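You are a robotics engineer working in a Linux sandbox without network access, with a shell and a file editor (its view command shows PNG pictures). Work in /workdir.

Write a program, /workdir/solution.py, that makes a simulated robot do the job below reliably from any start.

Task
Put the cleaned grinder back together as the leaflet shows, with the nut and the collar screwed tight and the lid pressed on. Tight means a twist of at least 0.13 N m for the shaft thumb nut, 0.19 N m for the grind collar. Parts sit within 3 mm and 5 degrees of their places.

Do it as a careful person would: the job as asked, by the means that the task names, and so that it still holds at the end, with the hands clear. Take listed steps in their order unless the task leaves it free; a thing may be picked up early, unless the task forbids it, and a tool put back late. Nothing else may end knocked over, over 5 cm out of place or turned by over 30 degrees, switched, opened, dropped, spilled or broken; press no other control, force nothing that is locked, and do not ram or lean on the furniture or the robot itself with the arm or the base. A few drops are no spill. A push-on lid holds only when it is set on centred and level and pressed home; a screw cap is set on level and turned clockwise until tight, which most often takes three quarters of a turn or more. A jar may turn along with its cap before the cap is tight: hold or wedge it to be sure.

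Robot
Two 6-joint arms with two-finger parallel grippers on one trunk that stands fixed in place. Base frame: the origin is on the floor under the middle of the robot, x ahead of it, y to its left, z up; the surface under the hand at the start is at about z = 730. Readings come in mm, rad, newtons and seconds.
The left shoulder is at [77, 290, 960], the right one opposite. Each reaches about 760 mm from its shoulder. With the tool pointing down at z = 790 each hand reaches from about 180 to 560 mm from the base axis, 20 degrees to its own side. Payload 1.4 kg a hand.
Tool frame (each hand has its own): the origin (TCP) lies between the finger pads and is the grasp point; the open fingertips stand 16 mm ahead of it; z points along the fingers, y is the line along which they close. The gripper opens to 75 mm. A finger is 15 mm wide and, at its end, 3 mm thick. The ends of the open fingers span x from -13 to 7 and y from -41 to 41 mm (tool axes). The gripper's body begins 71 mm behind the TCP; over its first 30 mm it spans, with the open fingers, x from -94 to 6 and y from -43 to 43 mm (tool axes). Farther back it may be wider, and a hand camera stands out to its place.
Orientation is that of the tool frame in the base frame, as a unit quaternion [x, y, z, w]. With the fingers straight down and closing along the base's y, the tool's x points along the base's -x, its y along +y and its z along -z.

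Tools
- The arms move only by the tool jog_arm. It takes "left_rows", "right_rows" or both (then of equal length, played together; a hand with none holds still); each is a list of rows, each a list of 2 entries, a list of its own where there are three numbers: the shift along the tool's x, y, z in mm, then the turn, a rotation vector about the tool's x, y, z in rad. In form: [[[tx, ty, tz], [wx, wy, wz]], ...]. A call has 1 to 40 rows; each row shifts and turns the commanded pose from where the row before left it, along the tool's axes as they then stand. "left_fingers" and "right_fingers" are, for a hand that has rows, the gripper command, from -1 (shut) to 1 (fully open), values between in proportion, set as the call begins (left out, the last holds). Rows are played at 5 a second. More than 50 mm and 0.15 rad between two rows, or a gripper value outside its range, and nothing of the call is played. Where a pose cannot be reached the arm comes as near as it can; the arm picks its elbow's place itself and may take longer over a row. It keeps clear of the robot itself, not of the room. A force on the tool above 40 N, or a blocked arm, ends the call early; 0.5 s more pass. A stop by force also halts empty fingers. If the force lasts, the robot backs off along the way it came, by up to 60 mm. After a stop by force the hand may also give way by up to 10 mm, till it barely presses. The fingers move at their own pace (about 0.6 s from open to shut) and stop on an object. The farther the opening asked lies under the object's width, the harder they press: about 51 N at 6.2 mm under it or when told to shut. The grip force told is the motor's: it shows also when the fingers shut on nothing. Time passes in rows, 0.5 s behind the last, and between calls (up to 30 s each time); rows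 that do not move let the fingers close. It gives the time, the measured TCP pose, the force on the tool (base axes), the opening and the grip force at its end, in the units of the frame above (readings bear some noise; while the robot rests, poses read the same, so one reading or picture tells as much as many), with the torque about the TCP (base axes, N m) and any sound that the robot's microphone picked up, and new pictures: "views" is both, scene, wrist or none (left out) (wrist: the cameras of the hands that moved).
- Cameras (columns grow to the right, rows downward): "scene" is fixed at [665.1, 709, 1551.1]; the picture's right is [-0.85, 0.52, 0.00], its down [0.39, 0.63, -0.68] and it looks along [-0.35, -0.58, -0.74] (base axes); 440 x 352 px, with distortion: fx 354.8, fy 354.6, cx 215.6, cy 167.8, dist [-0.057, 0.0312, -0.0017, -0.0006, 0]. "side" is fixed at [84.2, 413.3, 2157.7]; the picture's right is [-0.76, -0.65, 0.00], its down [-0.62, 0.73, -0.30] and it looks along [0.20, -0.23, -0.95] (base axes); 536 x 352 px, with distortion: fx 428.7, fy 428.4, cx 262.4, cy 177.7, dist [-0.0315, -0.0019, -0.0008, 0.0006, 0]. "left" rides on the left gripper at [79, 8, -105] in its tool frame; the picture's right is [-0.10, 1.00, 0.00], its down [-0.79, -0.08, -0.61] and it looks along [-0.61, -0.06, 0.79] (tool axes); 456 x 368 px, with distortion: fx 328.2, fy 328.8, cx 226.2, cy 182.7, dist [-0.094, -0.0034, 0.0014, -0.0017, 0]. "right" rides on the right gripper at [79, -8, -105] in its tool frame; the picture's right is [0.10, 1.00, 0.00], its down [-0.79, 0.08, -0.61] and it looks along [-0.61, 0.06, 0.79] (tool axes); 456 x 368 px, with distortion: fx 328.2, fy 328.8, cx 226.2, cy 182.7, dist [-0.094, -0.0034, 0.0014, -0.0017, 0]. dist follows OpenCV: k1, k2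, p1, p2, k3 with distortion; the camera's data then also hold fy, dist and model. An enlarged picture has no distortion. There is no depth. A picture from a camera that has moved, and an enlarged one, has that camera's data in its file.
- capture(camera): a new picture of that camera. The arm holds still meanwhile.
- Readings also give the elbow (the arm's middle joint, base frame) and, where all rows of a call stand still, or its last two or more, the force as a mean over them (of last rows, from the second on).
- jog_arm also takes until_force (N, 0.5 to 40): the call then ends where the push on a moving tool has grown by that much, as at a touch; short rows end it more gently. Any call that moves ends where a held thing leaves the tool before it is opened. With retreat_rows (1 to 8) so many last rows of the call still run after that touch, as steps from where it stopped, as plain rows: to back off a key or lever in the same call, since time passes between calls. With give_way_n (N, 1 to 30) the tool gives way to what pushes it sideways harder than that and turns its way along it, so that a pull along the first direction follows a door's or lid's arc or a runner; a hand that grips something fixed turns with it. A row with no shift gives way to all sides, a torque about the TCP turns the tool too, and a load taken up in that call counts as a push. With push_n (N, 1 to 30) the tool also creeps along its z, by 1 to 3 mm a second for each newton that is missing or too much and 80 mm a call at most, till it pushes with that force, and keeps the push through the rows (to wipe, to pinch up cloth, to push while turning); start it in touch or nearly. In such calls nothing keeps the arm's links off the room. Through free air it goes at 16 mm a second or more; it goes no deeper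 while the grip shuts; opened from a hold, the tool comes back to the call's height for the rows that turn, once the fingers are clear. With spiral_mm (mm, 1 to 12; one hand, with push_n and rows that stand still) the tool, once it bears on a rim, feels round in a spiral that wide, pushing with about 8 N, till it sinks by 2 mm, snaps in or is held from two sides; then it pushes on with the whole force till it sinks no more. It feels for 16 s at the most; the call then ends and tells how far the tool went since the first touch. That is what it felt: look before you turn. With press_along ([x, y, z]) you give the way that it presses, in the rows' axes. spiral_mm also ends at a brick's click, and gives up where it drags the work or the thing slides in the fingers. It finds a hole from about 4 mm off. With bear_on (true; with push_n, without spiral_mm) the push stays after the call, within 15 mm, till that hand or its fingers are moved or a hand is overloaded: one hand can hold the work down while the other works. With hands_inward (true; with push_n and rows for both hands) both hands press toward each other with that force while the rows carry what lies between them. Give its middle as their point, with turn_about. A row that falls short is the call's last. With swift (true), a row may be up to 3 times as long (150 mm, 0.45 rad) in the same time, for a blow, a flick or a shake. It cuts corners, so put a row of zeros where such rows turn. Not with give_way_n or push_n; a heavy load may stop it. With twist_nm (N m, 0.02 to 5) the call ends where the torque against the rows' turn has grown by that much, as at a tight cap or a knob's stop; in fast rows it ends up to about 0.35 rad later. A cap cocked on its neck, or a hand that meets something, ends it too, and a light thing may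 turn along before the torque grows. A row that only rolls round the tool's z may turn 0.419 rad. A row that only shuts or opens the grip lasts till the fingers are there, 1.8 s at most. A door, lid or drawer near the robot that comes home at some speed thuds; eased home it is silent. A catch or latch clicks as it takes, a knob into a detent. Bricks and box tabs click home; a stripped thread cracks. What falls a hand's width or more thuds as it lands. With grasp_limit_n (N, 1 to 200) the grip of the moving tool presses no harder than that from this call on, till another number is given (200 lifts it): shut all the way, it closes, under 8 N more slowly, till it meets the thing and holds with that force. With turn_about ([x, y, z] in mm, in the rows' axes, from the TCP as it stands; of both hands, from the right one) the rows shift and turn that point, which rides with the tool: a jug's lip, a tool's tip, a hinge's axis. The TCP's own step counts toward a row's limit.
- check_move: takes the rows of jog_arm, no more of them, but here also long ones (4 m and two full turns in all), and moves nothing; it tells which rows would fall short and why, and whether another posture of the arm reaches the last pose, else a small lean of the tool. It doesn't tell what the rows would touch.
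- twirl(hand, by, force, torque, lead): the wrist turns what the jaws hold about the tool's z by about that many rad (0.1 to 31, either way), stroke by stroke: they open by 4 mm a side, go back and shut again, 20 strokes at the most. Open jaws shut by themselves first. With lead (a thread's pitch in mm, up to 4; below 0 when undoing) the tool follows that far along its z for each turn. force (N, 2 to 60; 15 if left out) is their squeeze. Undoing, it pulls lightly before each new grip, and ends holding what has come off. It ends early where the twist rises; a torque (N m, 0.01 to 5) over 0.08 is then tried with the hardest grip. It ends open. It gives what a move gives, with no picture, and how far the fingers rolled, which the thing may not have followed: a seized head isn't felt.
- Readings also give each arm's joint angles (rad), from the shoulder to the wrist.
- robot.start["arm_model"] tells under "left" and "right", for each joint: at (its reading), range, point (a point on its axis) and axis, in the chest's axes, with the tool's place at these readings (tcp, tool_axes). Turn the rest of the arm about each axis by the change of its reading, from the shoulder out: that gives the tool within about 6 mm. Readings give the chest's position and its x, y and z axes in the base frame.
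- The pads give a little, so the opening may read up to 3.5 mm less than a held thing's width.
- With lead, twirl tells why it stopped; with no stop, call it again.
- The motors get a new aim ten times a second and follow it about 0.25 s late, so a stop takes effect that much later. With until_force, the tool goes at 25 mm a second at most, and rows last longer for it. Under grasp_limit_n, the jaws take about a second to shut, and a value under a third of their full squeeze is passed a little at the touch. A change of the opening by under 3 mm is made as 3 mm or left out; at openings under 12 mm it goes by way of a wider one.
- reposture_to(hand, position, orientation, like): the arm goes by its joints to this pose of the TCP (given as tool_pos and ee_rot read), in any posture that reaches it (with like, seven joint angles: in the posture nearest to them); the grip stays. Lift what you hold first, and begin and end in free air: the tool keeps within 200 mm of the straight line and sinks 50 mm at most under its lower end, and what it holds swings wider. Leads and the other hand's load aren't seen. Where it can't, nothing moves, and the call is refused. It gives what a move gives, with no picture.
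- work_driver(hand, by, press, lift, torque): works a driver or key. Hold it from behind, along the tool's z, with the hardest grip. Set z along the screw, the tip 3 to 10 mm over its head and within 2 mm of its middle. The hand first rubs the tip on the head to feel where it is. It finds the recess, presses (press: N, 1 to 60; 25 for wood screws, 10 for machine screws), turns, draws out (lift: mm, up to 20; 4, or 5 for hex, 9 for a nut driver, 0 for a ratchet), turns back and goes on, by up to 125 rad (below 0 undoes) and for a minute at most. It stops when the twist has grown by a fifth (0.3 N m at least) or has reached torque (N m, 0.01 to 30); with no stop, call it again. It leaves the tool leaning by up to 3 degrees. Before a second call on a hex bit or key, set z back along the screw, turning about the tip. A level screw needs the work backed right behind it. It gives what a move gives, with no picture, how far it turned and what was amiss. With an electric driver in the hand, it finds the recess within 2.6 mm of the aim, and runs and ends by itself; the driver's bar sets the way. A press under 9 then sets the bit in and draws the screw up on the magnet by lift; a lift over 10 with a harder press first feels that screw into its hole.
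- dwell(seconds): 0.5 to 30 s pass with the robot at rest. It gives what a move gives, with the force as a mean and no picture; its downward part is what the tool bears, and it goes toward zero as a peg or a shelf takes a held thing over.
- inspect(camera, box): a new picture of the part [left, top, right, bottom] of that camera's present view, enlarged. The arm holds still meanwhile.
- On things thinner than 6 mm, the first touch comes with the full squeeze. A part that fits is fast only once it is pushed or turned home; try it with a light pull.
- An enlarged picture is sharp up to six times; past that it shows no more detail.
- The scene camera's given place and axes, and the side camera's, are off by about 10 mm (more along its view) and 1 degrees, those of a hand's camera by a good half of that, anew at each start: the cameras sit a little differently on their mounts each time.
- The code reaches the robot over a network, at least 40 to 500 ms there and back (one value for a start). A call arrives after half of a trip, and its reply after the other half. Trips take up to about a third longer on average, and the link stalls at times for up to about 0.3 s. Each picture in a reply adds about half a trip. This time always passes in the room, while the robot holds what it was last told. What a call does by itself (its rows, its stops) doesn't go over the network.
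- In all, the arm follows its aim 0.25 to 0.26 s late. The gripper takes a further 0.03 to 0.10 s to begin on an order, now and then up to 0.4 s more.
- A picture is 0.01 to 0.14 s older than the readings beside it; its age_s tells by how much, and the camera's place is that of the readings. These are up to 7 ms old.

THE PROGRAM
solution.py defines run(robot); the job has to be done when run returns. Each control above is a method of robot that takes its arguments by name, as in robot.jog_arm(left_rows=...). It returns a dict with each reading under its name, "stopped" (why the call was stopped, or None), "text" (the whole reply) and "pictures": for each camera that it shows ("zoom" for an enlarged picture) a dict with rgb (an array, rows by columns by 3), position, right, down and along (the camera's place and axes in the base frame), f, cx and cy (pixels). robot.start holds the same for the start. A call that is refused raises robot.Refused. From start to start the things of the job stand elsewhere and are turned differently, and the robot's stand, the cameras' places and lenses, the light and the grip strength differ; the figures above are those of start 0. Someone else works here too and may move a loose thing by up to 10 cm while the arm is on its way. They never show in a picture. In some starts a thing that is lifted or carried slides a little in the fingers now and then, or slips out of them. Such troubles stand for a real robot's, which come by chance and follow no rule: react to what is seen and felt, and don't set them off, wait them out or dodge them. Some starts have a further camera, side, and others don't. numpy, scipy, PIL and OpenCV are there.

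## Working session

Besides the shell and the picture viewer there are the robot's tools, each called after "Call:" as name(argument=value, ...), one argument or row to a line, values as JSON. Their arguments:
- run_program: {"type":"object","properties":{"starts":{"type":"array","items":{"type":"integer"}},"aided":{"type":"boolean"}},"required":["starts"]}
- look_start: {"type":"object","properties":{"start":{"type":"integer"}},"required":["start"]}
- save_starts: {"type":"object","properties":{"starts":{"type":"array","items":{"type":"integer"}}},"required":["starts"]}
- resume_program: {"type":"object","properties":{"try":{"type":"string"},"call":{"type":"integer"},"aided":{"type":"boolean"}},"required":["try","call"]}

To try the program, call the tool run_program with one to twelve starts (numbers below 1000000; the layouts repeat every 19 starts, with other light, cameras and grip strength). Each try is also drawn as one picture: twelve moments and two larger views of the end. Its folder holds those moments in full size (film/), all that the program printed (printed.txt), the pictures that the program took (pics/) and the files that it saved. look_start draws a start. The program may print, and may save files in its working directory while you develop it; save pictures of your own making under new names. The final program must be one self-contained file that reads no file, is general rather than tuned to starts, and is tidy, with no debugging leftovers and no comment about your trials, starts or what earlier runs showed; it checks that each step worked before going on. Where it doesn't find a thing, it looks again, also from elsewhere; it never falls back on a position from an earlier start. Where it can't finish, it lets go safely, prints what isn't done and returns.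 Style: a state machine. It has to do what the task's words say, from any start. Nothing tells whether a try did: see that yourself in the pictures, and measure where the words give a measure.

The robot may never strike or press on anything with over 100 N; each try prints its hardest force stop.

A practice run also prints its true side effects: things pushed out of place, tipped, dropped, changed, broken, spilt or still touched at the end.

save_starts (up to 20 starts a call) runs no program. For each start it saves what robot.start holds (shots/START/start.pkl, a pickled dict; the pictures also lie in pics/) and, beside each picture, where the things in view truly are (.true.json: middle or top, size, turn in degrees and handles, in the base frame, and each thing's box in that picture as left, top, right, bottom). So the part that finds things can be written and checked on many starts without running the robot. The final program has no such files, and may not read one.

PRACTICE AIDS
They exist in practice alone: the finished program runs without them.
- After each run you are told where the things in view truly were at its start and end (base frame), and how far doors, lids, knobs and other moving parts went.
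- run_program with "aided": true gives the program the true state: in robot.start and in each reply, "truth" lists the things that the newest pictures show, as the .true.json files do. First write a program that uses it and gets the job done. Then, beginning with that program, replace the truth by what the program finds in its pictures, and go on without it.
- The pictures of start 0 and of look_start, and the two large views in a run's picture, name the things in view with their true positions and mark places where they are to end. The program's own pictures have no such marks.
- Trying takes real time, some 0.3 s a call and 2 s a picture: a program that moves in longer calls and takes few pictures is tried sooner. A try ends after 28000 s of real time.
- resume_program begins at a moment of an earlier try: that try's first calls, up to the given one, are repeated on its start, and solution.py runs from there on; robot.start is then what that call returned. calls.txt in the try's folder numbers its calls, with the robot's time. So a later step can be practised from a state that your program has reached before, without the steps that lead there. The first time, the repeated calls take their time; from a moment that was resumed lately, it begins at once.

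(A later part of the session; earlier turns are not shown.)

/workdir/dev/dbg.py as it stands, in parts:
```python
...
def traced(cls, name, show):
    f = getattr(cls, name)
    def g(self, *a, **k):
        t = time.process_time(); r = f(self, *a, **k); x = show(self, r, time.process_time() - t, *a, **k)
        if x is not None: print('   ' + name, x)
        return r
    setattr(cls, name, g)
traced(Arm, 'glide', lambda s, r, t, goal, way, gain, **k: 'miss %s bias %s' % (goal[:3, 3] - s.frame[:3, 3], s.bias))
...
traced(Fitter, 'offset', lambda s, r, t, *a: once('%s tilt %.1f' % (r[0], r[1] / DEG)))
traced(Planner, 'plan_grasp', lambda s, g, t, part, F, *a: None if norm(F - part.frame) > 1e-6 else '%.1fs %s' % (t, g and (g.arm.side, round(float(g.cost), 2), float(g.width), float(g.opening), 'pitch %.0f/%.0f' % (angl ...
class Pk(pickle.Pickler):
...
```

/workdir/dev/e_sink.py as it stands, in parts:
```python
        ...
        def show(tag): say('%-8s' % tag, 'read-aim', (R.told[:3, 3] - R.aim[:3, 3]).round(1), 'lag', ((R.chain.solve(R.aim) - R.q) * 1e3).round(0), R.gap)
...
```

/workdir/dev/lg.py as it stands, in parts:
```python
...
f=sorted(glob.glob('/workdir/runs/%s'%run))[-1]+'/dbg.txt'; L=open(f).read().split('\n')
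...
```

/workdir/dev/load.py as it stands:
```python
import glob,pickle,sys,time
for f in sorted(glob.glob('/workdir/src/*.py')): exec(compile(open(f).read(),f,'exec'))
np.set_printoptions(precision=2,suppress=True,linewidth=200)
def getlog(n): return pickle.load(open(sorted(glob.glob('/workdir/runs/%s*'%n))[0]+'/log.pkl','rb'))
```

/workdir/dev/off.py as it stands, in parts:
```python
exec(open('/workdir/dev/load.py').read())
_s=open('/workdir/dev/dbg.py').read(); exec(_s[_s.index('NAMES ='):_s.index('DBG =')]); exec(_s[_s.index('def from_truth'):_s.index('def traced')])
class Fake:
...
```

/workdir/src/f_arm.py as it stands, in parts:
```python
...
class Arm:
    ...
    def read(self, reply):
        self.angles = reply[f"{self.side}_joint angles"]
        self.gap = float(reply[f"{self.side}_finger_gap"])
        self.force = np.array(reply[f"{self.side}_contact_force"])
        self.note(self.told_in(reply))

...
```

```bash
cd /workdir && cat src/i_plan.py
```

```text
# ---------------------------------------------------------------- how parts are held, and where they go

def across(width, *heights, cost=0.0, nose=0.0):
    """Grips across a round part: cost, the frame between the pads, width, and how far ahead on the pads it lies."""
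    return [(cost + 0.5 * k, shift(z=height), width, nose) for k, height in enumerate(heights)]


def by_wall(radius, width, height, cost=0.0, nose=0.0):
    return [(cost, shift(y=side * radius, z=height), width, nose) for side in (1, -1)]


CHUTE_GRIPS = ([(0.5 * k, shift(-14, 0, z) @ spin(z=turn), 21.5, 0) for k, z in enumerate((33, 36)) for turn in (0, math.pi)] +
               [(1.0, shift(-22, 0, 32.85) @ spin(x=turn), 13.7, 0) for turn in (TURN / 4, -TURN / 4)] +
               [(1.0, shift(z=z) @ spin(z=k * TURN / 24), 22, 0) for z in (6, 14, 32) for k in range(24)])
CHUTE_UPS = [(0.39, 0, 0.92), (1, 0, 0), (0, 1, 0), (0, -1, 0), (0, 0, -1)]


@dataclass
class Recipe:
    """Where a part belongs, in the grinder body's frame, and how it gets there.

    It is guided over the last `guide` millimetres and may be let go `drop` above the place where it comes to rest,
    which is `rest` over its seat if it has a thread.  It fits in so many `turns`, and may lie tilted by `lies` degrees.
    Left to itself in its seat, it shifts and turns by `droop`.  If it `gives` in a grip, it is put in that far off centre.
    """

    seat: tuple
    guide: float
    grips: list
    drop: float = 1.0
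    rest: float = 0.0
    force: float = 200
    turns: int = 24
    lies: tuple = (90, 180)
    pitch: float = 15 * DEG
    room: float = 0.7
    droop: tuple = (0, 0, 0, 0, 0, 0)
    gives: float = 0.0

    @property
    def width(self):
        return self.grips[0][2]

    @property
    def plain(self):
        """Whether it is a plain tube: the same either way up, and level when it lies on its side."""
        return self.lies == (90,)


# In the leaflet's order.
RECIPES = {
    "cup": Recipe((89.9, 0, 24), 3, across(53, 48, 52) + by_wall(24.4, 4.2, 53, cost=1) + across(53, 29, 8, cost=2), force=25),
    "chute": Recipe((85.6, 0, 89.7), 14, CHUTE_GRIPS, turns=1, droop=(-1.2, 0, -2, 0, 4 * DEG, 0)),
    "sweeper": Recipe((0, 0, 130), 44, across(17.2, 9.6, 10.4, 11.2) + across(39.6, 1.2, cost=3), 15, lies=(180,)),
    "cone": Recipe((0, 0, 142), 32, across(30, 6, 8, 10, 3), 10, lies=(106, 180)),
    "spacer": Recipe((0, 0, 159), 15, across(16, 2.5, 4, 5, 5.6), 6, lies=(90,)),
    "nut": Recipe((0, 0, 163), 11, across(18, 6, 8), rest=7.2, lies=(90,)),
    "spring": Recipe((35, 0, 130), 9.2, across(9, 13.5, nose=3) + across(9, 13.5, cost=0.5) + across(9, 10, 7, cost=2)
                     + across(9, 13.2, cost=2.5, nose=5.5) + [(2 + x / 2, shift(x, 0, 7), 9, 0) for x in (1, 2.7)],
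                     5.6, force=20, lies=(90,), pitch=35 * DEG, room=1.2),
    "carrier": Recipe((0, 0, 136.1), 13.9, across(58, 20, 21.5) + across(58, 12, 4, cost=2), 4, turns=3),
    "ring": Recipe((0, 0, 143.1), 17.1, across(47, 17.5, 19) + across(47, 11, 4, cost=2), 7),
    "collar": Recipe((0, 0, 142.2), 7.8, across(57, 36, 40) + by_wall(41.6, 4.8, 5, cost=2), rest=4.4),
    "guard": Recipe((0, 0, 168.4), 18.8, across(12.4, 22, 26) + across(43, 5, cost=2), 8, lies=(129, 90)),
    "hopper": Recipe((0, 0, 179.2), 8, across(57, 26, 30) + across(57, 14, cost=2) + across(44, 3.5, cost=2)),
    "bellows": Recipe((0, 0, 209.2), 6, by_wall(24.3, 7.4, 33.5) + by_wall(24.3, 7.4, 34.5, cost=1, nose=4)
                      + by_wall(22.8, 4.4, 2, cost=2), force=20, gives=3),
    "lid": Recipe((0, 0, 242.2), 5, across(57, 11.5, 13, 16.5) + across(43, 2.5, cost=2), rest=1.4),
}


def ups_of(kind):
    """Which of its own directions may point up when a part lies on a level top; the most upright first."""
    return CHUTE_UPS if kind == "chute" else [(math.sin(a * DEG), 0, math.cos(a * DEG)) for a in (0, *RECIPES[kind].lies)]


def sole(shape):
    """A shape's edge points, lowered so that they reach down as far as it does."""
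    return shape.points - UP * (shape.points[:, 2].min() - shape.low[2])


def lowered(shape, frame, level):
    """The pose, raised or lowered, in which a shape touches a level."""
    return shift(z=level - apply(frame, sole(shape))[:, 2].min()) @ frame


def resting(shape, up):
    """The pose of a shape that lies over the origin with this side up."""
    return lowered(shape, pose(swing(up, UP)) @ shift(*-(shape.low + shape.high) / 2), 0)


def settled(kind, frame):
    """The pose in which a part that is let go in this one comes to lie on the board."""
    shape, turn = SHAPES[kind], spin(z=(kind != "chute") * heading(frame[2, :3]))
    up = max(apply(turn, ups_of(kind)) @ frame[:3, :3].T, key=lambda up: up[2])
    middle = apply(frame, (shape.low + shape.high) / 2)
    return lowered(shape, pose(swing(unit(up), UP), middle) @ shift(*-middle) @ frame, BOARD)


def leeway_of(kind, frame):
    """The spreads, in the room's axes, of a part that lies in about this pose."""
    level = frame[2, 2] > 0.998 or RECIPES[kind].plain and abs(frame[2, 2]) < 0.06
    loose = 0.005 if level and kind != "chute" else 0.08
    return 4, 4, 0.3 + 20 * loose, loose, loose, 0.15


def lowest(frames, balls):
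    """For each pose, how far down these balls reach."""
    return (frames[..., 2, :3] @ balls[:, :3].T + frames[..., 2, 3:] - balls[:, 3]).min(axis=-1)


def way_out(frame):
    """The direction nearest to straight up in which open fingers leave what is between them."""
    return unit(UP - frame[2, 1] * frame[:3, 1])


class Holds:
    """All the ways to hold a kind of part.  Those that differ only by a turn that is all the same are one family."""

    SLACK = 0.05

    def __init__(self, kind):
        self.shape, recipe = SHAPES[kind], RECIPES[kind]
        yaws, pitches = range(1 if kind == "chute" else 24), np.arange(-180, 180, 5) * DEG
        rows = [(cost, spin(z=k * TURN / 24), grip, width, spin(y=math.pi - pitch) @ shift(*-PAD) @ shift(x=-nose),
                 (k - k % (24 // recipe.turns)) * len(pitches))
                for cost, grip, width, nose in recipe.grips for k in yaws for pitch in pitches]
        self.costs, turns, grips, self.widths, hands, back = map(np.array, zip(*rows))
        self.grips, self.unturned, self.locals = turns @ grips, grips @ hands, turns @ grips @ hands
        self.families = np.arange(len(rows)) - back

    def space(self, hand, opening):
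        """How far a hand with this pose in the part's frame stays from the part."""
        balls = moved(hand, hand_balls(round(opening)))
        return (self.shape.distance(balls[:, :3], 40) - balls[:, 3]).min()

    @functools.lru_cache(None)
    def closes(self, i):
        """Whether the pads are the first of the hand to meet the part."""
        return self.space(self.locals[i], self.widths[i] + 1) > -1.3

    @functools.lru_cache(None)
    def usable(self, up):
        """The families of holds that leave the hand room to come and go when the part lies with this side up."""
        frame = resting(self.shape, up)
        goals, openings = frame @ self.unturned, self.widths + 8
        return {i for i in set(self.families.tolist()) if goals[i, 2, 2] < -0.34 and abs(goals[i, 2, 1]) < 0.55
                and lowest(goals[i], hand_balls(round(openings[i]))) > 0.5 and self.closes(i)
                and all(self.space(inverse(frame) @ shift(*(height * way_out(goals[i]))) @ goals[i], openings[i]) > 0.5
                        for height in (0, 8, 18))}


class Pinches:
    """Rough holds on a part as it lies, wherever two of its sides lie opposite each other; laid out like Holds."""

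    SLACK = 0.01

    def __init__(self, part):
        shape, back, steps, rows = part.shape, inverse(part.frame), np.arange(-36, 36.1, 0.5), []
        lines = np.array([(x, y, 2) for x in (-4, 0, 4) for y in steps])
        points = RANDOM.uniform(shape.low, shape.high, (8000, 3))
        points = points[shape.distance(points) < 1]
        for point, yaw in itertools.product(apply(part.frame, points[:300]), np.arange(0, TURN, 10 * DEG)):
            frame = back @ hand_down(point, yaw)
            inside = (shape.distance(apply(frame, lines)) < 0.4).reshape(3, -1)
            first, last = steps[inside.argmax(axis=1)], -steps[inside[:, ::-1].argmax(axis=1)]
            widths, middles = last - first, (first + last) / 2
            taper, slant = abs(widths[2] - widths[0]) / 8, np.ptp(middles) / 8
            if inside.any(axis=1).all() and taper < 0.3 and slant < 0.6:
                grip, width = pose(back[:3, :3], apply(frame, (0, middles[1], 0))) @ spin(z=yaw), widths.max()
                cost = (width + norm(grip[:3, 3] - points.mean(axis=0))) / 12 + 4 * taper + 3 * slant
                rows += [(cost, grip, width, grip @ spin(y=math.pi - pitch * DEG) @ shift(*-PAD))
                         for pitch in (-30, -15, 0, 15, 30, 37, 42, 45, 48, 51, 54)]
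        self.costs, self.grips, self.widths, self.locals = map(np.array, zip(*rows))
        self.families = np.arange(len(rows))


holds_of = functools.lru_cache(None)(Holds)


@dataclass
class Grasp:
    """A way to take a part: the frame between the pads and the hand's pose, both in the part's frame."""

    arm: Arm
    grip: np.ndarray
    local: np.ndarray
    width: float
    opening: float
    cost: float


class Planner(Bench):
    """Choosing grasps with what comes after them in mind.

    A destination is a function of an arm, its pose in the part's frame and the part's width there.
    It gives the cost of getting the part there and how to do so, or None.
    """

    HOVER = 45.0
    DETOUR = 15.0

    def seats(self, part):
        """The poses, in the body's frame, in which a part is in its place."""
        recipe = RECIPES[part.kind]
        places = [recipe.seat]
        if part.kind == "spring":
            places = [apply(spin(z=slot), recipe.seat) for slot in SLOTS]
            others = [thing.local[:3, 3] for thing in self.things if thing.holder is self.body and thing is not part]
            places = [place for place in places if all(norm(place - other) > 10 for other in others)]
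        first = SLOTS[0] if part.kind == "carrier" else 0
        return np.array([shift(*place) @ spin(z=first + k * TURN / recipe.turns)
                         for place in places for k in range(recipe.turns)])

    def to_seat(self, part, strict=True):
        """The destination of a part in its place: it gives cost, seat and height of letting go."""
        recipe, seats, body = RECIPES[part.kind], self.seats(part), self.body.frame
        rooms = {arm: self.room(arm, [part], alone=True) for arm in self.arms}
        drops = recipe.rest + np.linspace(0, recipe.drop, 4)
        rises = np.array([shift(z=height) for height in np.r_[drops, drops[-1] + 4, drops[-1] + 9, recipe.guide + 4]])
        top = shift(z=recipe.guide + 5 + Arm.RUN_UP)

        def destination(arm, local, width):
            costs = arm.strain(body @ seats @ top @ local, recipe.pitch, 0.07 if strict else 0.025)
            order = np.argsort(costs)[:np.isfinite(costs).sum()]
            if not len(order):
                return None
            spaces = rooms[arm].spaces(body @ seats[order, None] @ rises @ local, hand_balls(round(width + 5)), 4)
            spaces = np.minimum.accumulate(spaces.reshape(len(order), -1)[:, ::-1], axis=1)[:, :-5:-1]
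            totals = (costs[order, None] + 0.15 * (4 - spaces) + 1.5 * np.maximum(0, recipe.room + 1 - spaces)
                      + 0.05 * (drops - drops[0]))
            totals[spaces < recipe.room - (0 if strict else 1.5)] = np.inf
            for i in np.argsort(totals.min(axis=1)):
                k, seat = totals[i].argmin(), seats[order[i]]
                if totals[i, k] < np.inf and min(rooms[arm].at(body @ seat @ rise @ local, width + 5, cap=4, slack=0.02)
                                                 for rise in (rises[k], top)) > min(spaces[i, k], 3) - 0.1:
                    return totals[i, k], seat, drops[k]
            return None

        return destination

    def spots(self, part):
        """Places all over the board, and the cost of each for laying a part there."""
        places = apply(self.board.frame, np.mgrid[-115:116:23, -375:376:25, :1].reshape(3, -1).T)
        free = [thing.shape.distance(apply(inverse(thing.frame), places + 6 * UP), 150)
                for thing in self.things if thing not in (part, self.board)]
        free = np.min(free + [cdist(places, apply(self.board.frame, [POST, *PEGS])).min(axis=1)], axis=0)
        free -= (part.shape.high - part.shape.low).max() / 2
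        costs = np.maximum(0, 70 - free) / 30 + np.linalg.norm(places[:, :2] - (400, 0), axis=1) / 400
        return places, np.where(free > 15, costs, np.inf)

    def free_spots(self, part):
        """Some free places on the board that lie well apart, each with its cost."""
        (places, costs), spots = self.spots(part), []
        while len(spots) < 10 and costs.min() < np.inf:
            spots.append((costs.min(), places[costs.argmin()]))
            costs[np.linalg.norm(places - spots[-1][1], axis=1) < 85] = np.inf
        return spots

    def stages(self, part):
        """For each side that may be up: the cost of the detours that are still to come, and of the holds that lead on."""
        holds, ups, stages = holds_of(part.kind), ups_of(part.kind), {}
        ups = ups + [(-x, y, z) for x, y, z in ups if part.kind != "chute" and x > 0.1]
        onward, askew = self.families(part, self.to_seat(part)), (0,) if part.kind == "chute" else range(-2, 3)
        for detours in range(len(ups)):
            for up in ups:
                if up not in stages and any(onward(arm, i) < np.inf for i in holds.usable(up) for arm in self.arms):
                    stages[up] = detours * self.DETOUR, onward
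            good = {i + k for up in stages for i in holds.usable(up) for k in askew}
            onward = functools.partial(lambda good, _, i: 0 if i in good else np.inf, good)
        return {up: stages.get(up, (len(ups) * self.DETOUR, None)) for up in ups}

    def to_board(self, part, leans):
        """The destination of a part that is set down for a better grasp, askew by one of so many degrees.

        It gives the cost, the pose in which the part comes to rest, and that of the hand.
        """
        stages, is_round = self.stages(part), part.kind != "chute"
        rows = [(cost + (4 if is_round else 0.7) * (1 - up[2]) + stages[up][0], shift(*place) @ spin(z=k * TURN / 24) @ resting(part.shape, up),
                 stages[up][1], k * (up[2] > 0.99))
                for cost, place in self.free_spots(part) for up in stages for k in range(24)]
        if not rows:
            return lambda *_: None
        costs, frames, onwards, back = map(np.array, zip(*rows))
        rooms = {arm: self.room(arm, [part], alone=True) for arm in self.arms}

        @functools.lru_cache(None)
        def further(i):
            if not onwards[i]:
                return 2
            grasp = self.plan_grasp(part, frames[i], self.arms, onwards[i], ask=False)
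            return grasp.cost if grasp else 2 * self.DETOUR + 3

        def destination(arm, local, width):
            roll, best = spin(z=is_round * (TURN / 4 - heading(local[:3, 1]))), None
            for lean in np.array(leans) * DEG:
                goals = frames @ roll @ local @ shift(*PAD) @ spin(y=lean) @ shift(*-PAD)
                drops = np.maximum(BOARD + 0.3 - lowest(goals, hand_balls(round(width + 8))), 0)
                goals[:, 2, 3] += drops
                totals = costs + 100 * lean ** 2 + np.where(drops < 4, 3 * drops, np.inf) + arm.strain(goals, RECIPES[part.kind].pitch)
                for i in np.argsort(totals)[:np.isfinite(totals).sum()]:
                    if best and totals[i] + 2 > best[0]:
                        break
                    total = totals[i] + further(i - back[i])
                    if ((not best or total < best[0])
                            and min(rooms[arm].at(shift(z=z) @ goals[i], width + 8) for z in (6, 45)) > 5):
                        best = total, frames[i] @ roll, goals[i]
            return best

        return destination

    def plan_tug(self, arm):
        """How far a hand is to draw what it holds, straight and just over the board, to a freer place."""
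        (places, costs), room = self.spots(arm.load), self.room(arm)
        offsets = (places - arm.load.middle) * (1, 1, 0)
        lengths = np.linalg.norm(offsets, axis=1)
        costs = np.where((lengths > 45) & (lengths < 220), costs + lengths / 100, np.inf)
        for offset in offsets[np.argsort(costs)[:np.isfinite(costs).sum()]]:
            frames = [shift(*(share * offset)) @ arm.frame for share in np.linspace(1, 0.1, 12)]
            if all(room.at(frame, arm.gap, arm.load_balls(), 3, 0) > 2 for frame in frames):
                return offset
        raise Setback(f"no room to draw the {arm.load.kind} away")

    def families(self, part, destination):
        """A function that tells, and remembers, the cost of a destination for an arm and a family of holds."""
        holds = holds_of(part.kind)

        @functools.lru_cache(None)
        def onward(arm, i):
            way = holds.closes(i) and destination(arm, holds.locals[i], holds.widths[i])
            return way[0] if way else np.inf

        return onward

    def permitted(self, room, goal, ask):
        """Whether the hand may come down to a pose.  Near its stand that takes asking the robot itself."""
        path = room.arm.line(goal, way_out(goal), (self.HOVER, 20, -2))
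        return min(map(room.from_robot, path)) > 22 or ask and "robot's body" not in room.arm.objection(path)

    def plan_grasp(self, part, frame, arms, onward, holds=None, ask=True):
        """The best way for one of these arms to take a part that has this pose; None if there is none."""
        holds, best = holds or holds_of(part.kind), None
        rooms = [self.room(arm, [part], [(part.shape, frame)], True) for arm in arms]
        costs = holds.costs + [arm.strain(frame @ holds.locals, RECIPES[part.kind].pitch, holds.SLACK) for arm in arms]
        for k, i in zip(*np.unravel_index(np.argsort(costs, None)[:np.isfinite(costs).sum()], costs.shape)):
            if best and costs[k, i] > best.cost - 0.7:
                break
            goal = frame @ holds.locals[i]
            if not best and rooms[k].spaces(goal, hand_balls(round(holds.widths[i] + 8)), 1)[0] < 0.5:
                continue
            cost = costs[k, i] + onward(arms[k], holds.families[i])
            if cost >= (best.cost if best else np.inf):
                continue
            way = [shift(*(height * way_out(goal))) @ goal for height in (0, 8, 18, 30, self.HOVER + 5)]
            for extra, spare in ((0, 14), (0.5, 8)):
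                opening = min(75, holds.widths[i] + spare)
                space = rooms[k].spaces(way, hand_balls(round(opening)), 4).min()
                total = cost + extra + 0.25 * (4 - space)
                if (space > 0.5 and (not best or total < best.cost)
                        and min(rooms[k].at(end, opening, slack=0.6 * holds.SLACK) for end in way[::4]) > 0.5
                        and self.permitted(rooms[k], goal, ask)):
                    best = Grasp(arms[k], holds.grips[i], holds.locals[i], holds.widths[i], opening, total)
                if space > 1.5 or space < -6:
                    break
        return best
```

```bash
cd /workdir && python - <<'E'
s=open('dev/dbg.py').read()
old="""        t = time.process_time(); r = f(self, *a, **k); x = show(self, r, time.process_time() - t, *a, **k)
"""
new="""        t = time.process_time(); r = f(self, *a, **k)
        try: x = show(self, r, time.process_time() - t, *a, **k)
        except Exception as e: x = 'HOOK %s' % e
"""
assert old in s
s=s.replace(old,new).replace("traced(Planner, 'plan_grasp', lambda s, g, t, part, F, *a: None if","traced(Planner, 'plan_grasp', lambda s, g, t, part, F, *a, **k: None if")
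open('dev/dbg.py','w').write(s)
E
cat dev/lg.py; python dev/lg.py 050_start28 '^! bellows: the' 22 | cut -c1-220 | head -150
```

```text
import sys,glob,re
run,pat=sys.argv[1],sys.argv[2] if len(sys.argv)>2 else ''
f=sorted(glob.glob('/workdir/runs/%s'%run))[-1]+'/dbg.txt'; L=open(f).read().split('\n')
if pat:
    i=next(k for k,l in enumerate(L) if re.search(pat,l)); n=int(sys.argv[3]) if len(sys.argv)>3 else 60
    L=L[i+min(n,0):i+max(n,1)]
for l in L:
    if re.search(r'pic\d+ . (body|fingers) 0\.',l): continue
    l=re.sub(r'\s+',' ',l).replace('[ ','[').replace('moved(cam)','mv').replace('np.float64','')
    l=re.sub(r'(-?\d+\.\d)\d+',r'\1',l) if not re.search('pic|misfit|locate|lag',l) else l
    print(l[:190])
! bellows: the bellows is not where it was [c847 t1197 r2043]
 File "solution.py", line 2878, in fetch
 self.take(part, grasp, onward)
 ~~~~~~~~~^^^^^^^^^^^^^^^^^^^^^
 File "solution.py", line 1991, in take
 grasp = self.close_on(part, grasp, lambda arms: self.plan_grasp(part, part.frame, arms, onward))
 File "solution.py", line 1976, in close_on
 raise Lost(part)

SETBACK 2 call 847
Setback: the bellows is not where it was.
== recover bellows [c847 t1197 r2043]
== search bellows [c849 t1200 r2045]
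 locate bellows 0.00 shown 0.0 at None 0.0s
 peer [615. -255. 748.] right [c854 t1202 r2047]
 locate bellows 0.35 shown 0.9 at [605. -260. 759.] 3.3s
 peer [605. -260. 759.] right [c859 t1208 r2056]
 locate bellows 0.43 shown 1.3 at [640. -245. 749.] 4.6s
== fetch bellows [c859 t1208 r2061]
 plan_grasp 0.1s ('right', 2.2, 7.4, 21.4, 'pitch 18/40', 'pad [-6.2 23.4 33.5 ]')
 pic165 r bellows FAIL mv [0. 0. 0.] err [-3.2 -3. -0.6] tilt 23.1/23
 pic166 r bellows 0.59/526 mv [0.6 4.3 1. ] err [-0.3 -1.7 2.2] tilt 23.0/23
```

```bash
cd /workdir && python dev/lg.py 050_start28 '^! bellows: the bellows' -14 | cut -c1-220; echo ......; python dev/lg.py 050_start28 'pic166 r bellows' 60 | cut -c1-260; grep -n "stopped in row" runs/050_start28/dbg.txt | cut -c1-500
```

```text
 pic162 r body FAIL mv [0. 0. 0.] err [-4.8 -2.7 0. ] tilt 0.1/0
 pic162 r collar 0.60/280 mv [-0.8 -0. 0.1] err [-4.3 -2.6 0.3] tilt 0.2/0
 pic162 r hopper 0.65/591 mv [-0. 0.3 -0.3] err [-4.5 -2.1 0.3] tilt 0.2/0
 confirm True
 offset [0.1 0.4 0.0] tilt 0.2
 misfit 0.17 true [([0.7, 0.0, 179.0], 0)]
 misfit 0.17 true [([0.7, 0.0, 179.0], 0)]
The hopper is in its place.
== choose None [c844 t1192 r2040]
CHECKPOINT 14 call 844
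== fetch bellows [c844 t1192 r2040]
 plan_grasp 0.0s ('right', 0.7, 7.4, 21.4, 'pitch 20/35', 'pad [0. -24.3 33.5]')
 pic163 r bellows FAIL mv [0. 0. 0.] err [-2.6 -2.6 -2.2] tilt 15.1/23
 pic164 r bellows FAIL mv [0. 0. 0.] err [-2.6 -2.6 -2.2] tilt 15.1/23
! bellows: the bellows is not where it was [c847 t1197 r2043]
......
 pic166 r bellows 0.59/526 mv [0.6 4.3 1. ] err [-0.3 -1.7 2.2] tilt 23.0/23
 plan_grasp 0.0s ('right', 2.4, 7.4, 21.4, 'pitch 26/45', 'pad [-12.1 21.0 33.5 ]')
 pic167 r bellows 0.54/432 mv [-0.1 -2.5 -1.3] err [-1.2 -2.2 1.3] tilt 22.9/23
 plan_grasp 0.0s ('right', 2.1, 7.4, 21.4, 'pitch 19/40', 'pad [-6.2 23.4 33.5 ]')
 pic168 r bellows FAIL mv [0. 0. 0.] err [-1.2 -2.2 1.3] tilt 22.9/23
 pic169 r bellows 0.58/529 mv [0. 4.5 0.9] err [1.9 -1.4 4.4] tilt 23.0/23
 grip ((21.4),) -> 21.0 read-aim [0.3 -2.1 -2.3]
 grip ((21.4),) -> 21.0 read-aim [1.4 -1.1 0.5 ]
 grip ((21.4),) -> 21.0 read-aim [0.2 -0.9 -1.8]
 settle miss [0.4 -0.1 1.4] bias [-0.5 0.8 0.4]
 pic170 r bellows 0.58/510 mv [-0.1 1. 1.4] err [2.9 -1.1 4.1] tilt 23.1/23
 grip ((12.4),) -> 12.0 read-aim [-1.4 -2.4 -3.2]
 grip ((12.4),) -> 12.0 read-aim [2.0 -1.7 4.5]
 grip ((12.4),) -> 12.0 read-aim [1.0 -1.1 2.6]
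 settle miss [-0.2 -0.7 -1.3] bias [-0.7 1.7 -1.2]
 grip (0, 20) -> 4.8 read-aim [1.0 -0.4 0.3]
== seat bellows [c882 t1237 r2079]
 [884 jog_arm] stops so far: 1 | stopped in row 12 (right hand): the arm was blocked; the commanded pose is now the measured one STOP:stopped in row 12 (right hand): the arm was blocked; the
! bellows: the right arm was stopped: stopped in row 12 (right hand): the arm was blocked; the comman [c884 t1241 r2083]
 File "solution.py", line 3069, in g
 t = time.process_time(); r = f(self, *a, **k); x = show(self, r, time.process_time() - t, *a, **k)
 ~^^^^^^^^^^^^^^^
 File "solution.py", line 1392, in go
 arm.follow(path, gap)
 ~~~~~~~~~~^^^^^^^^^^^
 File "solution.py", line 1135, in follow
 raise Setback(f"the {self.side} arm was stopped: {reply['stopped'] or 'out of reach'}")

SETBACK 3 call 884
Setback: the right arm was stopped: stopped in row 12 (right hand): the arm was blocked; the commanded pose is now the measured one.
== recover bellows [c884 t1241 r2083]
== lay_aside bellows [c886 t1244 r2085]
 stages {(0.0, 0.0, 1.0): 0.0, (1.0, 0.0, 0.0): 60.0, (0.0, 0.0, -1.0): 60.0, (-1.0, 0.0, 0.0): 60.0} 0.1s
! bellows: <lambda>() got an unexpected keyword argument 'ask' [c886 t1244 r2085]
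 File "solution.py", line 1868, in destination
 total = totals[i] + further(i - back[i])
 ~~~~~~~^^^^^^^^^^^^^
 File "solution.py", line 1855, in further
 grasp = self.plan_grasp(part, frames[i], self.arms, onwards[i], ask=False)
 File "solution.py", line 3069, in g
 t = time.process_time(); r = f(self, *a, **k); x = show(self, r, time.process_time() - t, *a, **k)
 ~~~~^^^^^^^^^^^^^^^^^^^^^^^^^^^^^^^^^^^^^^^^^^^

SETBACK 4 call 886
Setback: <lambda>() got an unexpected keyword argument 'ask'.
== recover bellows [c886 t1244 r2085]
== lay_aside bellows [c888 t1246 r2087]
 stages {(0.0, 0.0, 1.0): 0.0, (1.0, 0.0, 0.0): 60.0, (0.0, 0.0, -1.0): 60.0, (-1.0, 0.0, 0.0): 60.0} 0.0s
! bellows: <lambda>() got an unexpected keyword argument 'ask' [c888 t1246 r2087]
 File "solution.py", line 1868, in destination
 total = totals[i] + further(i - back[i])
 ~~~~~~~^^^^^^^^^^^^^
 File "solution.py", line 1855, in further
 grasp = self.plan_grasp(part, frames[i], self.arms, onwards[i], ask=False)
 File "solution.py", line 3069, in g
 t = time.process_time(); r = f(self, *a, **k); x = show(self, r, time.process_time() - t, *a, **k)
 ~~~~^^^^^^^^^^^^^^^^^^^^^^^^^^^^^^^^^^^^^^^^^^^

SETBACK 5 call 888
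Setback: <lambda>() got an unexpected keyword argument 'ask'.
1167:   [884 jog_arm] stops so far: 1 | stopped in row 12 (right hand): the arm was blocked; the commanded pose is now the measured one STOP:stopped in row 12 (right hand): the arm was blocked; the commanded pose is now the measured one
1168:! bellows: the right arm was stopped: stopped in row 12 (right hand): the arm was blocked; the comman [c884 t1241 r2083]
1179:Setback: the right arm was stopped: stopped in row 12 (right hand): the arm was blocked; the commanded pose is now the measured one.
```

```bash
cd /workdir && cat src/f_arm.py src/g_room.py
```

```text
# ---------------------------------------------------------------- the arms

class Setback(Exception):
    """A step did not work out; the state machine decides what to do next."""


def probes(shape):
    """Points on a shape's edges, as balls without size."""
    points = shape.points[::max(1, len(shape.points) // 150)]
    return np.c_[points, np.zeros(len(points))]


def moved(frame, balls):
    return np.c_[apply(frame, balls[:, :3]), balls[:, 3]]


class Arm:
    """One arm: where its hand truly is, and how it is moved.

    `q` are the joint angles as read.  The errors between them and the true pose are the stand's
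    shift and turn, an offset for each joint, the sag of four joints, and a drift for the rest.
    """

    DRIFT = np.array([0.8, 0.8, 0.8, 0.002, 0.002, 0.002])
    ERRORS = np.r_[8, 8, 5, 0.015, 0.015, 0.01, 0.002, 0.01, 0.01, 0.05, 0.05, 0.05, 5e-4, 5e-4, 0.005, 0.006, DRIFT]
    SAG = (0.0006, 0.0003, 0.006, 0.015)
    STIFFNESS = np.array([80, 80, 80, 10, 10, 10])
    MASSES = np.array([1.47, 0.98, 0.47, 0.4, 0.7])
    LAG = np.array([2, 4, 5, 3, 3, 3]) * 1e-3
    WIND_UP = np.array([24, 48, 36, 36, 36, 36]) * 1e-3
    GIRTH = [45] * 10 + [55, 48]
    RUN_UP = 22.0

    def __init__(self, robot, side, belief):
        self.robot, self.side, self.belief = robot, side, belief
        self.chain = Chain(robot.start["arm_model"][side], np.round(robot.start["chest position"]))
        self.span = belief.add(np.r_[np.zeros(12), self.SAG, np.zeros(6)], self.ERRORS)
        self.told = self.aim = self.told_in(robot.start)
        self.adrift, self.play, self.played = True, 0.0, 0
        self.bias = self.sway = np.zeros(3)
        self.load, self.width, self.errand, self.spoilt = None, 0.0, None, []
        self.read(robot.start)
        belief.constrain(self.jacobian()[:3], apply(inverse(self.frame), self.told[:3, 3]), [5] * 3)
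        outward = np.sign(self.chain.base[1])
        self.home = hand_down(self.chain.base * (1, 1, 0) + (300, 130 * outward, 1000), 0.4 * outward, 15 * DEG)
        self.lens = robot.start["pictures"][side]
        mount = inverse(self.told) @ camera_frame(self.lens)
        self.camera = Thing(belief, "camera", mount, (3.6, 3.6, 7.7, 0.007, 0.007, 0.007), self)
        self.fingers = Thing(belief, "fingers", np.eye(4), (0.1, 0.1, 0.1, 0.002, 0.002, 0.002), self)

    def told_in(self, reply):
        return pose(Rotation.from_quat(reply[f"{self.side}_ee_rot"]).as_matrix(), reply[f"{self.side}_tool_pos"])

    def read(self, reply):
        self.angles = reply[f"{self.side}_joint angles"]
        self.gap = float(reply[f"{self.side}_finger_gap"])
        self.force = np.array(reply[f"{self.side}_contact_force"])
        self.note(self.told_in(reply))

    def note(self, told):
        distance, angle = gap_between(self.told, told)
        if distance + 250 * angle > 0.3:
            self.belief.fade(slice(self.span.stop - 6, self.span.stop),
                             math.exp(-(distance + 250 * angle + 2) / 120), self.DRIFT)
        self.told = told
        self.q, aimed = self.chain.solve(told), self.chain.solve(self.aim)
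        if self.q is None:
            self.q = np.array(self.angles)[Chain.JOINTS]
        if aimed is not None and not self.adrift:
            self.play = -0.002 * np.clip((aimed[0] - self.q[0]) / 0.003, -1, 1)

    # The error model

    def weights(self, q):
        """Torques of gravity on the four joints that sag."""
        points, axes, tool = self.chain.links(q)
        wrist = apply(tool, self.chain.wrist)
        centres = np.array([(points[1] + points[2]) / 2, 0.55 * points[2] + 0.45 * points[3],
                            (points[3] + wrist) / 2, wrist, apply(tool, (-44, 0, -100))])
        arms = [self.MASSES[j - 1:] @ (centres[j - 1:] - points[j]) for j in range(1, 5)]
        return (np.cross(arms, -9.81e-3 * UP) * axes[1:5]).sum(axis=1)

    def bend(self, q):
        errors = self.belief.mean[self.span]
        return errors[6:12] + np.r_[self.play, errors[12:16] * self.weights(q), 0]

    def ends(self):
        """The errors before and behind the joints, as poses."""
        errors, base = self.belief.mean[self.span], self.chain.base
        return shift(*base) @ twist(errors[:6]) @ shift(*-base), twist(errors[16:])

    def frame_at(self, q):
        stand, drift = self.ends()
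        return stand @ self.chain.forward(q + self.bend(q)) @ drift

    @property
    def frame(self):
        return self.frame_at(self.q)

    def joints_for(self, frame):
        """The readings at which the hand truly has this pose; None out of reach."""
        stand, drift = self.ends()
        true = self.chain.solve(inverse(stand) @ frame @ inverse(drift))
        return None if true is None else true - self.bend(true - self.belief.mean[self.span][6:12])

    def strain(self, frames, pitch, least=0.05):
        """How awkward each of a stack of poses is for a hand that should lean by `pitch`; infinite if it is impossible."""
        stand, drift = self.ends()
        q = self.chain.solve_all(inverse(stand) @ frames @ inverse(drift)) - self.belief.mean[self.span][6:12]
        slack, (back, side, along) = self.chain.slack(q), frames[:, 2, :3].T
        lean = np.arctan2(-back, -along)
        costs = (0.35 * np.abs(q[:, 5]) + 0.4 * np.abs(q[:, 4] - math.pi / 2) + 5 * np.maximum(0, 0.2 - slack)
                 + 2 * np.abs(side) + 1.15 * np.abs(lean - pitch) + 2 * np.maximum(0, np.abs(lean) - 0.6))
        for failed in self.spoilt:
            turned_by = 3 - (frames[:, :3, :3] * failed[:3, :3]).sum(axis=(1, 2))
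            costs += 1.2 * np.exp(-8 * turned_by) * (np.linalg.norm(frames[:, :3, 3] - failed[:3, 3], axis=1) < 100)
        return np.where((slack > least) & (along < -0.34) & (np.abs(side) < 0.55), costs, np.inf)

    def jacobian(self):
        points, axes, tool = self.chain.links(self.q + self.bend(self.q))
        joints = adjoint(inverse(tool)) @ np.c_[np.cross(points, axes), axes].T
        result = np.zeros((6, len(self.belief.mean)))
        result[:, self.span] = np.c_[adjoint(inverse(tool) @ shift(*self.chain.base)), joints,
                                     joints[:, 1:5] * self.weights(self.q), np.eye(6)]
        return result

    def balls(self, q, gap=None, frame=None):
        """The arm as balls (x, y, z, radius): coarse and as read, or, given a gap, with the true hand in detail."""
        points, _, tool = self.chain.links(q)
        frame = tool if gap is None else frame
        links = np.vstack([np.linspace(points[1], points[2], 6), np.linspace(points[2], points[3], 6)[1:], points[4]])
        hand = COARSE_HAND if gap is None else hand_balls(round(gap))
        return np.vstack([np.c_[links, self.GIRTH], moved(frame, hand)])

    @property
    def dropped(self):
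        return self.load and self.gap < 0.5 * self.width

    def load_balls(self):
        return moved(self.load.local, probes(self.load.shape)) if self.load else None

    # Moving

    def rows(self, aims):
        """Rows of jog_arm through these commanded poses, and the pose after each."""
        rows, poses = [], [self.aim]
        for aim in aims:
            start = poses[-1]
            distance, angle = gap_between(start, aim)
            count = max(1, math.ceil(distance / 48), math.ceil(angle / 0.145))
            for k in range(count):
                poses.append(between(start, aim, (k + 1) / count))
                step = untwist(inverse(poses[-2]) @ poses[-1])
                rows.append([step[:3].tolist(), step[3:].tolist()])
        return rows, poses[1:]

    def jog(self, aims, gap=None, **options):
        """Play commanded poses.  Returns the last reply; `adrift` tells that the aim is no longer known."""
        rows, poses = self.rows(aims)
        self.played += len(rows)
        if gap is not None:
            options[f"{self.side}_fingers"] = float(np.clip(gap / 37.5 - 1, -1, 1))
        for i in range(0, len(rows), 40):
            reply = self.robot.jog_arm(**{f"{self.side}_rows": rows[i:i + 40]}, **options)
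            cut_short = bool(reply["stopped"]) or "out of reach" in reply["text"]
            self.aim = poses[:i + 40][-1]
            self.adrift = self.adrift or cut_short or "push_n" in options
            self.read(reply)
            if cut_short or "push_n" in options:
                self.aim = self.told
                break
        return reply

    def follow(self, path, gap=None, **options):
        """Play joint angles; a move that is cut short is a setback."""
        reply = self.jog([self.chain.forward(q) for q in path], gap, **options)
        if reply["stopped"] or "out of reach" in reply["text"]:
            raise Setback(f"the {self.side} arm was stopped: {reply['stopped'] or 'out of reach'}")
        if self.dropped:
            raise Setback(f"the {self.load.kind} has left the fingers")

    def paced(self, path):
        """A closely spaced path thinned to rows as long as allowed, slowing toward both ends."""
        path = np.vstack([self.q, path])
        poses = [self.chain.forward(q) for q in path]
        lengths = np.cumsum([0] + [max(np.divide(gap_between(a, b), (46, 0.14))) for a, b in zip(poses, poses[1:])])
        marks = np.cumsum(np.r_[0.5, np.ones(math.ceil(lengths[-1] + 0.1) - 1), 0.4, 0.15, 0])
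        return np.array([np.interp(marks * lengths[-1] / marks[-1], lengths, joint) for joint in path.T]).T

    def objection(self, path):
        """Why the robot would not go through these joint angles; empty if it would."""
        poses = [self.aim] + [self.chain.forward(q) for q in path[::math.ceil(len(path) / 40)]]
        steps = [untwist(inverse(a) @ b) for a, b in zip(poses, poses[1:])]
        try:
            reply = self.robot.check_move(**{f"{self.side}_rows": [[s[:3].tolist(), s[3:].tolist()] for s in steps]})
        except self.robot.Refused:
            return ""
        return reply.get(f"{self.side} hand would fall short") or ""

    def regain(self):
        """In free air: make sure of the commanded pose, which is lost at a stop and creeps over many rows."""
        if self.adrift or self.played > 150:
            self.aim = self.told if self.adrift else self.aim
            try:
                reply = self.robot.reposture_to(hand=self.side, position=self.aim[:3, 3].tolist(), like=list(self.angles),
                                                orientation=Rotation.from_matrix(self.aim[:3, :3]).as_quat().tolist())
            except self.robot.Refused:
                return
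            self.read(reply)
            self.adrift, self.played = bool(reply["stopped"]), 0
            if self.adrift:
                self.aim = self.told
                raise Setback(f"the {self.side} arm was stopped: {reply['stopped']}")

    def grip(self, gap, force=200):
        self.jog([self.aim], gap, grasp_limit_n=force)

    def line(self, goal, way, heights):
        """Joint angles for poses that lie back from a goal by these heights."""
        path = [self.joints_for(shift(*(np.asarray(way) * height)) @ goal) for height in heights]
        if min(self.chain.slack(q) for q in path) < 0:
            raise Setback(f"the {self.side} arm cannot reach there")

    def glide(self, goal, way, gain, **options):
        """Come in to a pose against the direction `way`, with each joint turning one way so that its lag repeats.

        What the hand misses by is made up for in the next glide.
        """
        shares = np.array([0.5, 1, 1, 0.7, 0.4, 0.15, 0, 0, 0])
        path = self.line(shift(*self.bias) @ goal, way, self.RUN_UP * np.array([0.7, 1, 1, 0.85, 0.7, 0.5, 0.3, 0.12, 0]))
        signs = np.where(path[-1] - path[1] > -2e-3, 1, -1)
        extra = signs * np.maximum(self.WIND_UP - signs * (path[-1] - path[1]), 0)
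        self.follow(path - shares[:, None] * extra + signs * self.LAG, **options)
        self.bias = np.clip(self.bias + gain * np.clip(goal[:3, 3] - self.frame[:3, 3], -4, 4), -6, 6)

    def advance(self, goal, step=3.0, **options):
        """Go straight on to a pose near by, keeping the lag that the joints have."""
        count = math.ceil(gap_between(self.frame, goal)[0] / step)
        offset = goal[:3, 3] - self.frame[:3, 3]
        path = self.line(self.frame, offset, np.arange(count + 1) / count)
        self.follow(path[1:] - path[0] + self.chain.solve(self.aim), **options)

    def settle(self, goal, gaps, within):
        """Bring an empty hand to a pose near by.  Going from one gap to the other shakes the joints free of friction."""
        for _ in range(4):
            aim = shift(*self.bias) @ goal
            count = math.ceil(gap_between(self.frame, aim)[0] / 8 + 0.01)
            self.follow(self.line(aim, self.frame[:3, 3] - aim[:3, 3], np.arange(count)[::-1] / count), gaps[0])
            self.grip(gaps[1])
            miss = goal[:3, 3] - self.frame[:3, 3]
            if norm(miss @ goal[:3, :3] * (1, 0.5, 1)) < within:
                break
            self.bias = np.clip(self.bias + 0.5 * miss, -5, 5)
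            within *= 1.15

    def line_up(self, goal, way, height, within, look=lambda: None, **options):
        """Come to rest at a height over goal(), at most `within` to its side, with the joints ready to go on."""
        looked = None
        for gain in (0.8, 0.5, 0.4, 0.4):
            self.glide(shift(*(height * way)) @ goal(), way, gain, **options)
            if looked is None or gap_between(looked, self.frame)[0] > 3:
                looked = self.frame
                look()
            if norm(np.cross(goal()[:3, 3] - self.frame[:3, 3], way)) < within:
                break
            within *= 1.25

    def slide(self, offset, step=10.0, gap=None, **options):
        """Move straight by an offset in the base frame."""
        count = math.ceil(norm(offset) / step)
        path = self.line(self.frame, offset, np.arange(1, count + 1) / count)
        self.follow(path + self.LAG * np.clip((path[-1] - self.q) / 0.01, -1, 1), gap, **options)

    def wiggle(self, goal, reach, force):
        """Press with a force at a pose while circling ever wider, till the hand sinks or truly strays by `reach`.

        What the hand ends aside by is made up for in the next wiggle.
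        """
        lean, start, way = self.lean(PAD, force), self.frame[:3, 3], unit(force)

        def circle(radii):
            angles = heading(self.frame[:3, 3] - start) + 0.9 * np.arange(len(radii))
            self.follow([self.line(shift(*self.sway) @ goal, (math.cos(a), math.sin(a), 0), [r])[0] + lean
                         for a, r in zip(angles, radii)])

        for radius in (2.5, 3.7, 4.8, 6, 7):
            circle([radius] * 9)
            gone = self.frame[:3, 3] - start
            if gone @ way > 1.5 or norm(np.cross(gone, way)) > reach:
                break
        circle(np.linspace(radius, 0, 10))
        self.sway = np.clip(self.sway + 0.7 * np.cross(np.cross(way, goal[:3, 3] - self.frame[:3, 3]), way), -4, 4)

    def lean(self, point, force):
        """How far the joints are told to go on so that a point of the hand presses with a force."""
        points, axes, _ = self.chain.links(self.q)
        torques = (np.cross(apply(self.told, point) - points, force) * axes).sum(axis=1) / 1000
        return torques * (1 / self.STIFFNESS + np.r_[0, self.SAG, 0])


# ---------------------------------------------------------------- keeping clear

class Room:
    """What one arm has to keep clear of: the table, the things, the robot's trunk and the other arm."""

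    MARGIN = 14.0

    def __init__(self, arm, placed, other=None):
        """`placed` are (shape, pose) pairs, `other` the balls of the other arm."""
        self.arm, self.other = arm, other
        self.solids = [(shape, inverse(frame)) for shape, frame in placed]
        corners = np.array([apply(frame, list(itertools.product(*zip(shape.low, shape.high)))) for shape, frame in placed])
        self.lows, self.highs = corners.reshape(-1, 8, 3).min(axis=1), corners.reshape(-1, 8, 3).max(axis=1)

    def spaces(self, frames, balls, cap=MARGIN):
        """For each pose, the least distance from balls carried there to the table and the things."""
        frames = np.reshape(frames, (-1, 4, 4))
        points = (balls[:, :3] @ frames[:, :3, :3].transpose(0, 2, 1) + frames[:, None, :3, 3]).reshape(-1, 3)
        radii = np.tile(balls[:, 3], len(frames))
        least = np.minimum(points[:, 2] - radii - TABLE, cap)
        low, high = (points.T - radii).min(axis=1) - cap, (points.T + radii).max(axis=1) + cap
        for i in np.nonzero(((self.lows < high) & (self.highs > low)).all(axis=1))[0]:
            shape, back = self.solids[i]
            least = np.minimum(least, shape.distance(apply(back, points), cap + radii) - radii)
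        return least.reshape(len(frames), -1).min(axis=1)

    def from_robot(self, q):
        """The least distance from the robot's stand and from the other arm."""
        balls = self.arm.balls(q)[6:]
        least = (SHAPES["trunk"].distance(balls[:, :3], 120) - balls[:, 3]).min() + 6
        if self.other is not None:
            least = min(least, (cdist(balls[:, :3], self.other[:, :3]) - balls[:, 3:] - self.other[:, 3]).min())
        return float(least)

    def clearance(self, q, gap, load=None, cap=MARGIN, frame=None):
        """The room round the arm at these joint angles; `load` are the balls of what it holds."""
        frame = self.arm.frame_at(q) if frame is None else frame
        balls = self.arm.balls(q, gap, frame)
        if load is not None:
            balls = np.vstack([balls, moved(frame, load)])
        return min(self.spaces(np.eye(4), balls, cap)[0], self.from_robot(q))

    def at(self, frame, gap, load=None, cap=MARGIN, slack=0.04):
        """The room round the arm with the hand at a pose; far below zero out of reach."""
        q = self.arm.joints_for(frame)
        return self.clearance(q, gap, load, cap, frame) if self.arm.chain.slack(q) > slack else -100.0

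    def routes(self, goal, gap, load=None):
        """Clear ways from where the arm is to a goal, as closely spaced joint angles; the plainest first."""
        chain, start = self.arm.chain, self.arm.q
        ends = [(chain.forward(q)[:3, 3], self.clearance(q, gap, load)) for q in (start, goal)]

        def steps(a, b):
            return np.linspace(a, b, 2 + int(np.abs((b - a) * (30, 30, 25, 17, 14, 10)).max()))[1:]

        def free(q):
            place = chain.forward(q)[:3, 3]
            need = min([self.MARGIN] + [room + 0.15 * norm(place - end) for end, room in ends]) - 1.5
            return chain.slack(q) > 0 and self.clearance(q, gap, load) >= need

        def raised(q, by):
            if not by:
                return q
            tool = chain.forward(q)
            inward = unit(np.r_[(chain.base - tool[:3, 3])[:2], 0])
            tries = [chain.solve(shift(*(by * (UP + k * inward))) @ tool) for k in (0, 0.4, 0.8)]
            return next((q for q in tries if chain.slack(q) > 0.02), q - by / 450 * np.array([0, 1, 0, 0, 0, 0]))

        def eased(q):
            tries = [chain.solve(shift(*apply(spin(z=k * TURN / 12), (20, 0, 12))) @ chain.forward(q)) for k in range(12)]
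            return max([q] + [q for q in tries if chain.slack(q) > 0.02], key=lambda q: self.clearance(q, gap, load, 40))

        first, last = eased(start), eased(goal)
        rises = sorted(itertools.product((0, 40, 90, 150, 220, 290), repeat=2), key=sum)
        ways = itertools.chain(
            (way for a, b in rises for way in ([raised(start, a), raised(goal, b)], [first, raised(first, a), raised(last, b), last])),
            ([first, raised(first, a), raised((start + goal) / 2, 150) + RANDOM.normal(0, 0.3, 6), raised(last, b), last]
             for a, b in RANDOM.choice((0, 40, 90, 150), (80, 2))))
        tested = {}
        for way in ways:
            legs = [(a, b) for a, b in zip([start, *way], [*way, goal]) if a is not b]
            for a, b in legs:
                key = a.tobytes() + b.tobytes()
                if key not in tested:
                    tested[key] = all(free(q) for q in RANDOM.permutation(steps(a, b)))
                if not tested[key]:
                    break
            else:
                yield np.vstack([steps(a, b) for a, b in legs])
```

```bash
cd /workdir && cat dev/ol.py; sed -n 880,888p runs/050_start28/calls.txt | cut -c1-900; ls runs/050_start28 runs/050_start28/film; grep -n "no clear way" -B14 runs/050_start28/dbg.txt | cut -c1-200 | head -40
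```

```text
exec(open('/workdir/dev/load.py').read())
class Fake:
    class Refused(Exception): pass
    def check_move(s,**k): return {}
def restore(path):
    class U(pickle.Unpickler):
        def persistent_load(s, p): return Fake() if p == 'robot' else SHAPES['trunk'] if p == 'trunk!' else hand_shape(0) if p == 'hand!' else globals()[p]
    return U(open('/workdir/runs/'+path, 'rb')).load()
def place_arm(arm,F,gap=None):
    arm.adrift=True; arm.note(arm.chain.forward(arm.joints_for(F))); arm.aim=arm.told
    if gap is not None: arm.gap=gap
def why(b,arm,q,load=True):
    F=arm.frame_at(q); balls=arm.balls(q,arm.gap,F); n=len(balls)
    if arm.load: balls=np.vstack([balls,moved(F,arm.load_balls())])
    out=[]
    for t in b.things:
        if t is arm.load: continue
        d=t.shape.distance(apply(inverse(t.frame),balls[:,:3]),70)-balls[:,3]
        if d.min()<14: out.append('%s %.1f %s'%(t.kind,d.min(),'load' if d.argmin()>=n else 'link%d'%d.argmin() if d.argmin()<12 else 'hand'))
    return out,'robot %.0f alone %.0f slack %.2f'%(b.room(arm).from_robot(q),b.room(arm,alone=True).from_robot(q),arm.chain.slack(q))
880 1234.6 s jog_arm
881 1235.6 s jog_arm
882 1236.8 s jog_arm
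883 1237.6 s reposture_to
884 1241.2 s jog_arm
885 1242.4 s jog_arm
886 1243.6 s jog_arm
887 1245.0 s jog_arm
888 1246.2 s jog_arm
runs/050_start28:
calls.txt
cp_00.pkl
cp_01.pkl
cp_02.pkl
cp_03.pkl
cp_04.pkl
cp_05.pkl
cp_06.pkl
cp_07.pkl
cp_08.pkl
cp_09.pkl
cp_10.pkl
cp_11.pkl
cp_12.pkl
cp_13.pkl
cp_14.pkl
dbg
dbg.txt
film
film.png
log.pkl
pan
pics
printed.txt
sb_01.pkl
sb_02.pkl
sb_03.pkl
sb_04.pkl
sb_05.pkl
sb_06.pkl
sb_07.pkl
sb_08.pkl
sb_09.pkl
sb_10.pkl
sb_11.pkl
sb_12.pkl
sb_13.pkl
sb_14.pkl
sb_15.pkl
sb_16.pkl
sb_17.pkl
sb_18.pkl
solution.py

runs/050_start28/film:
00_0s.png
01_41s.png
02_114s.png
03_163s.png
04_227s.png
05_319s.png
06_440s.png
07_611s.png
08_838s.png
09_980s.png
10_1147s.png
11_1287s.png
732-== choose None [c576 t859 r1451]
733-CHECKPOINT 10 call 576
734-== fetch ring [c576 t859 r1451]
735-   objection right row 1, 2, 3 (row 1: the arm would meet the other arm; short by 132.0 mm and 0.192 rad; another posture of the arm reache
736-   plan_grasp 0.1s ('right', 1.47, 47.0, 61.0, 'pitch 22/10', 'pad [ 0.   0.  17.5]')
737-   objection right row 15 (row 15: the arm would meet the robot's body; short by 7.0 mm and 0.0 rad; no clear posture reaches the last pose
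738-   objection right row 16 (row 16: the arm would meet the robot's body; short by 7.0 mm and 0.0 rad; no clear posture reaches the last pose
739-   objection right row 16, 17 (row 16: the arm would meet the robot's body; short by 7.0 mm and 0.0 rad; no clear posture reaches the last 
740-   objection right row 18 (row 18: the arm would meet the robot's body; short by 7.0 mm and 0.0 rad; no clear posture reaches the last pose
741-   objection right row 19 (row 19: the arm would meet the robot's body; short by 7.0 mm and 0.0 rad; no clear posture reaches the last pose
742-   objection right row 20 (row 20: the arm would meet the robot's body; short by 7.0 mm and 0.0 rad; no clear posture reaches the last pose
743-   objection right row 17 (row 17: the arm would meet the robot's body; short by 7.0 mm and 0.0 rad; no clear posture reaches the last pose
744-   objection right row 20 (row 20: the arm would meet the robot's body; short by 7.0 mm and 0.0 rad; no clear posture reaches the last pose
745-   go right False 1.9s
746:! ring: no clear way for the right arm [c586 t865 r1459]
747-  File "solution.py", line 1991, in take
748-    grasp = self.close_on(part, grasp, lambda arms: self.plan_grasp(part, part.frame, arms, onward))
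749-  File "solution.py", line 1970, in close_on
750-    self.travel(arm, hover, grasp.opening)
751-    ~~~~~~~~~~~^^^^^^^^^^^^^^^^^^^^^^^^^^^
752-  File "solution.py", line 1405, in travel
753:    raise Setback(f"no clear way for the {arm.side} arm")
754-
755-SETBACK 1 call 586
756:Setback: no clear way for the right arm.
```

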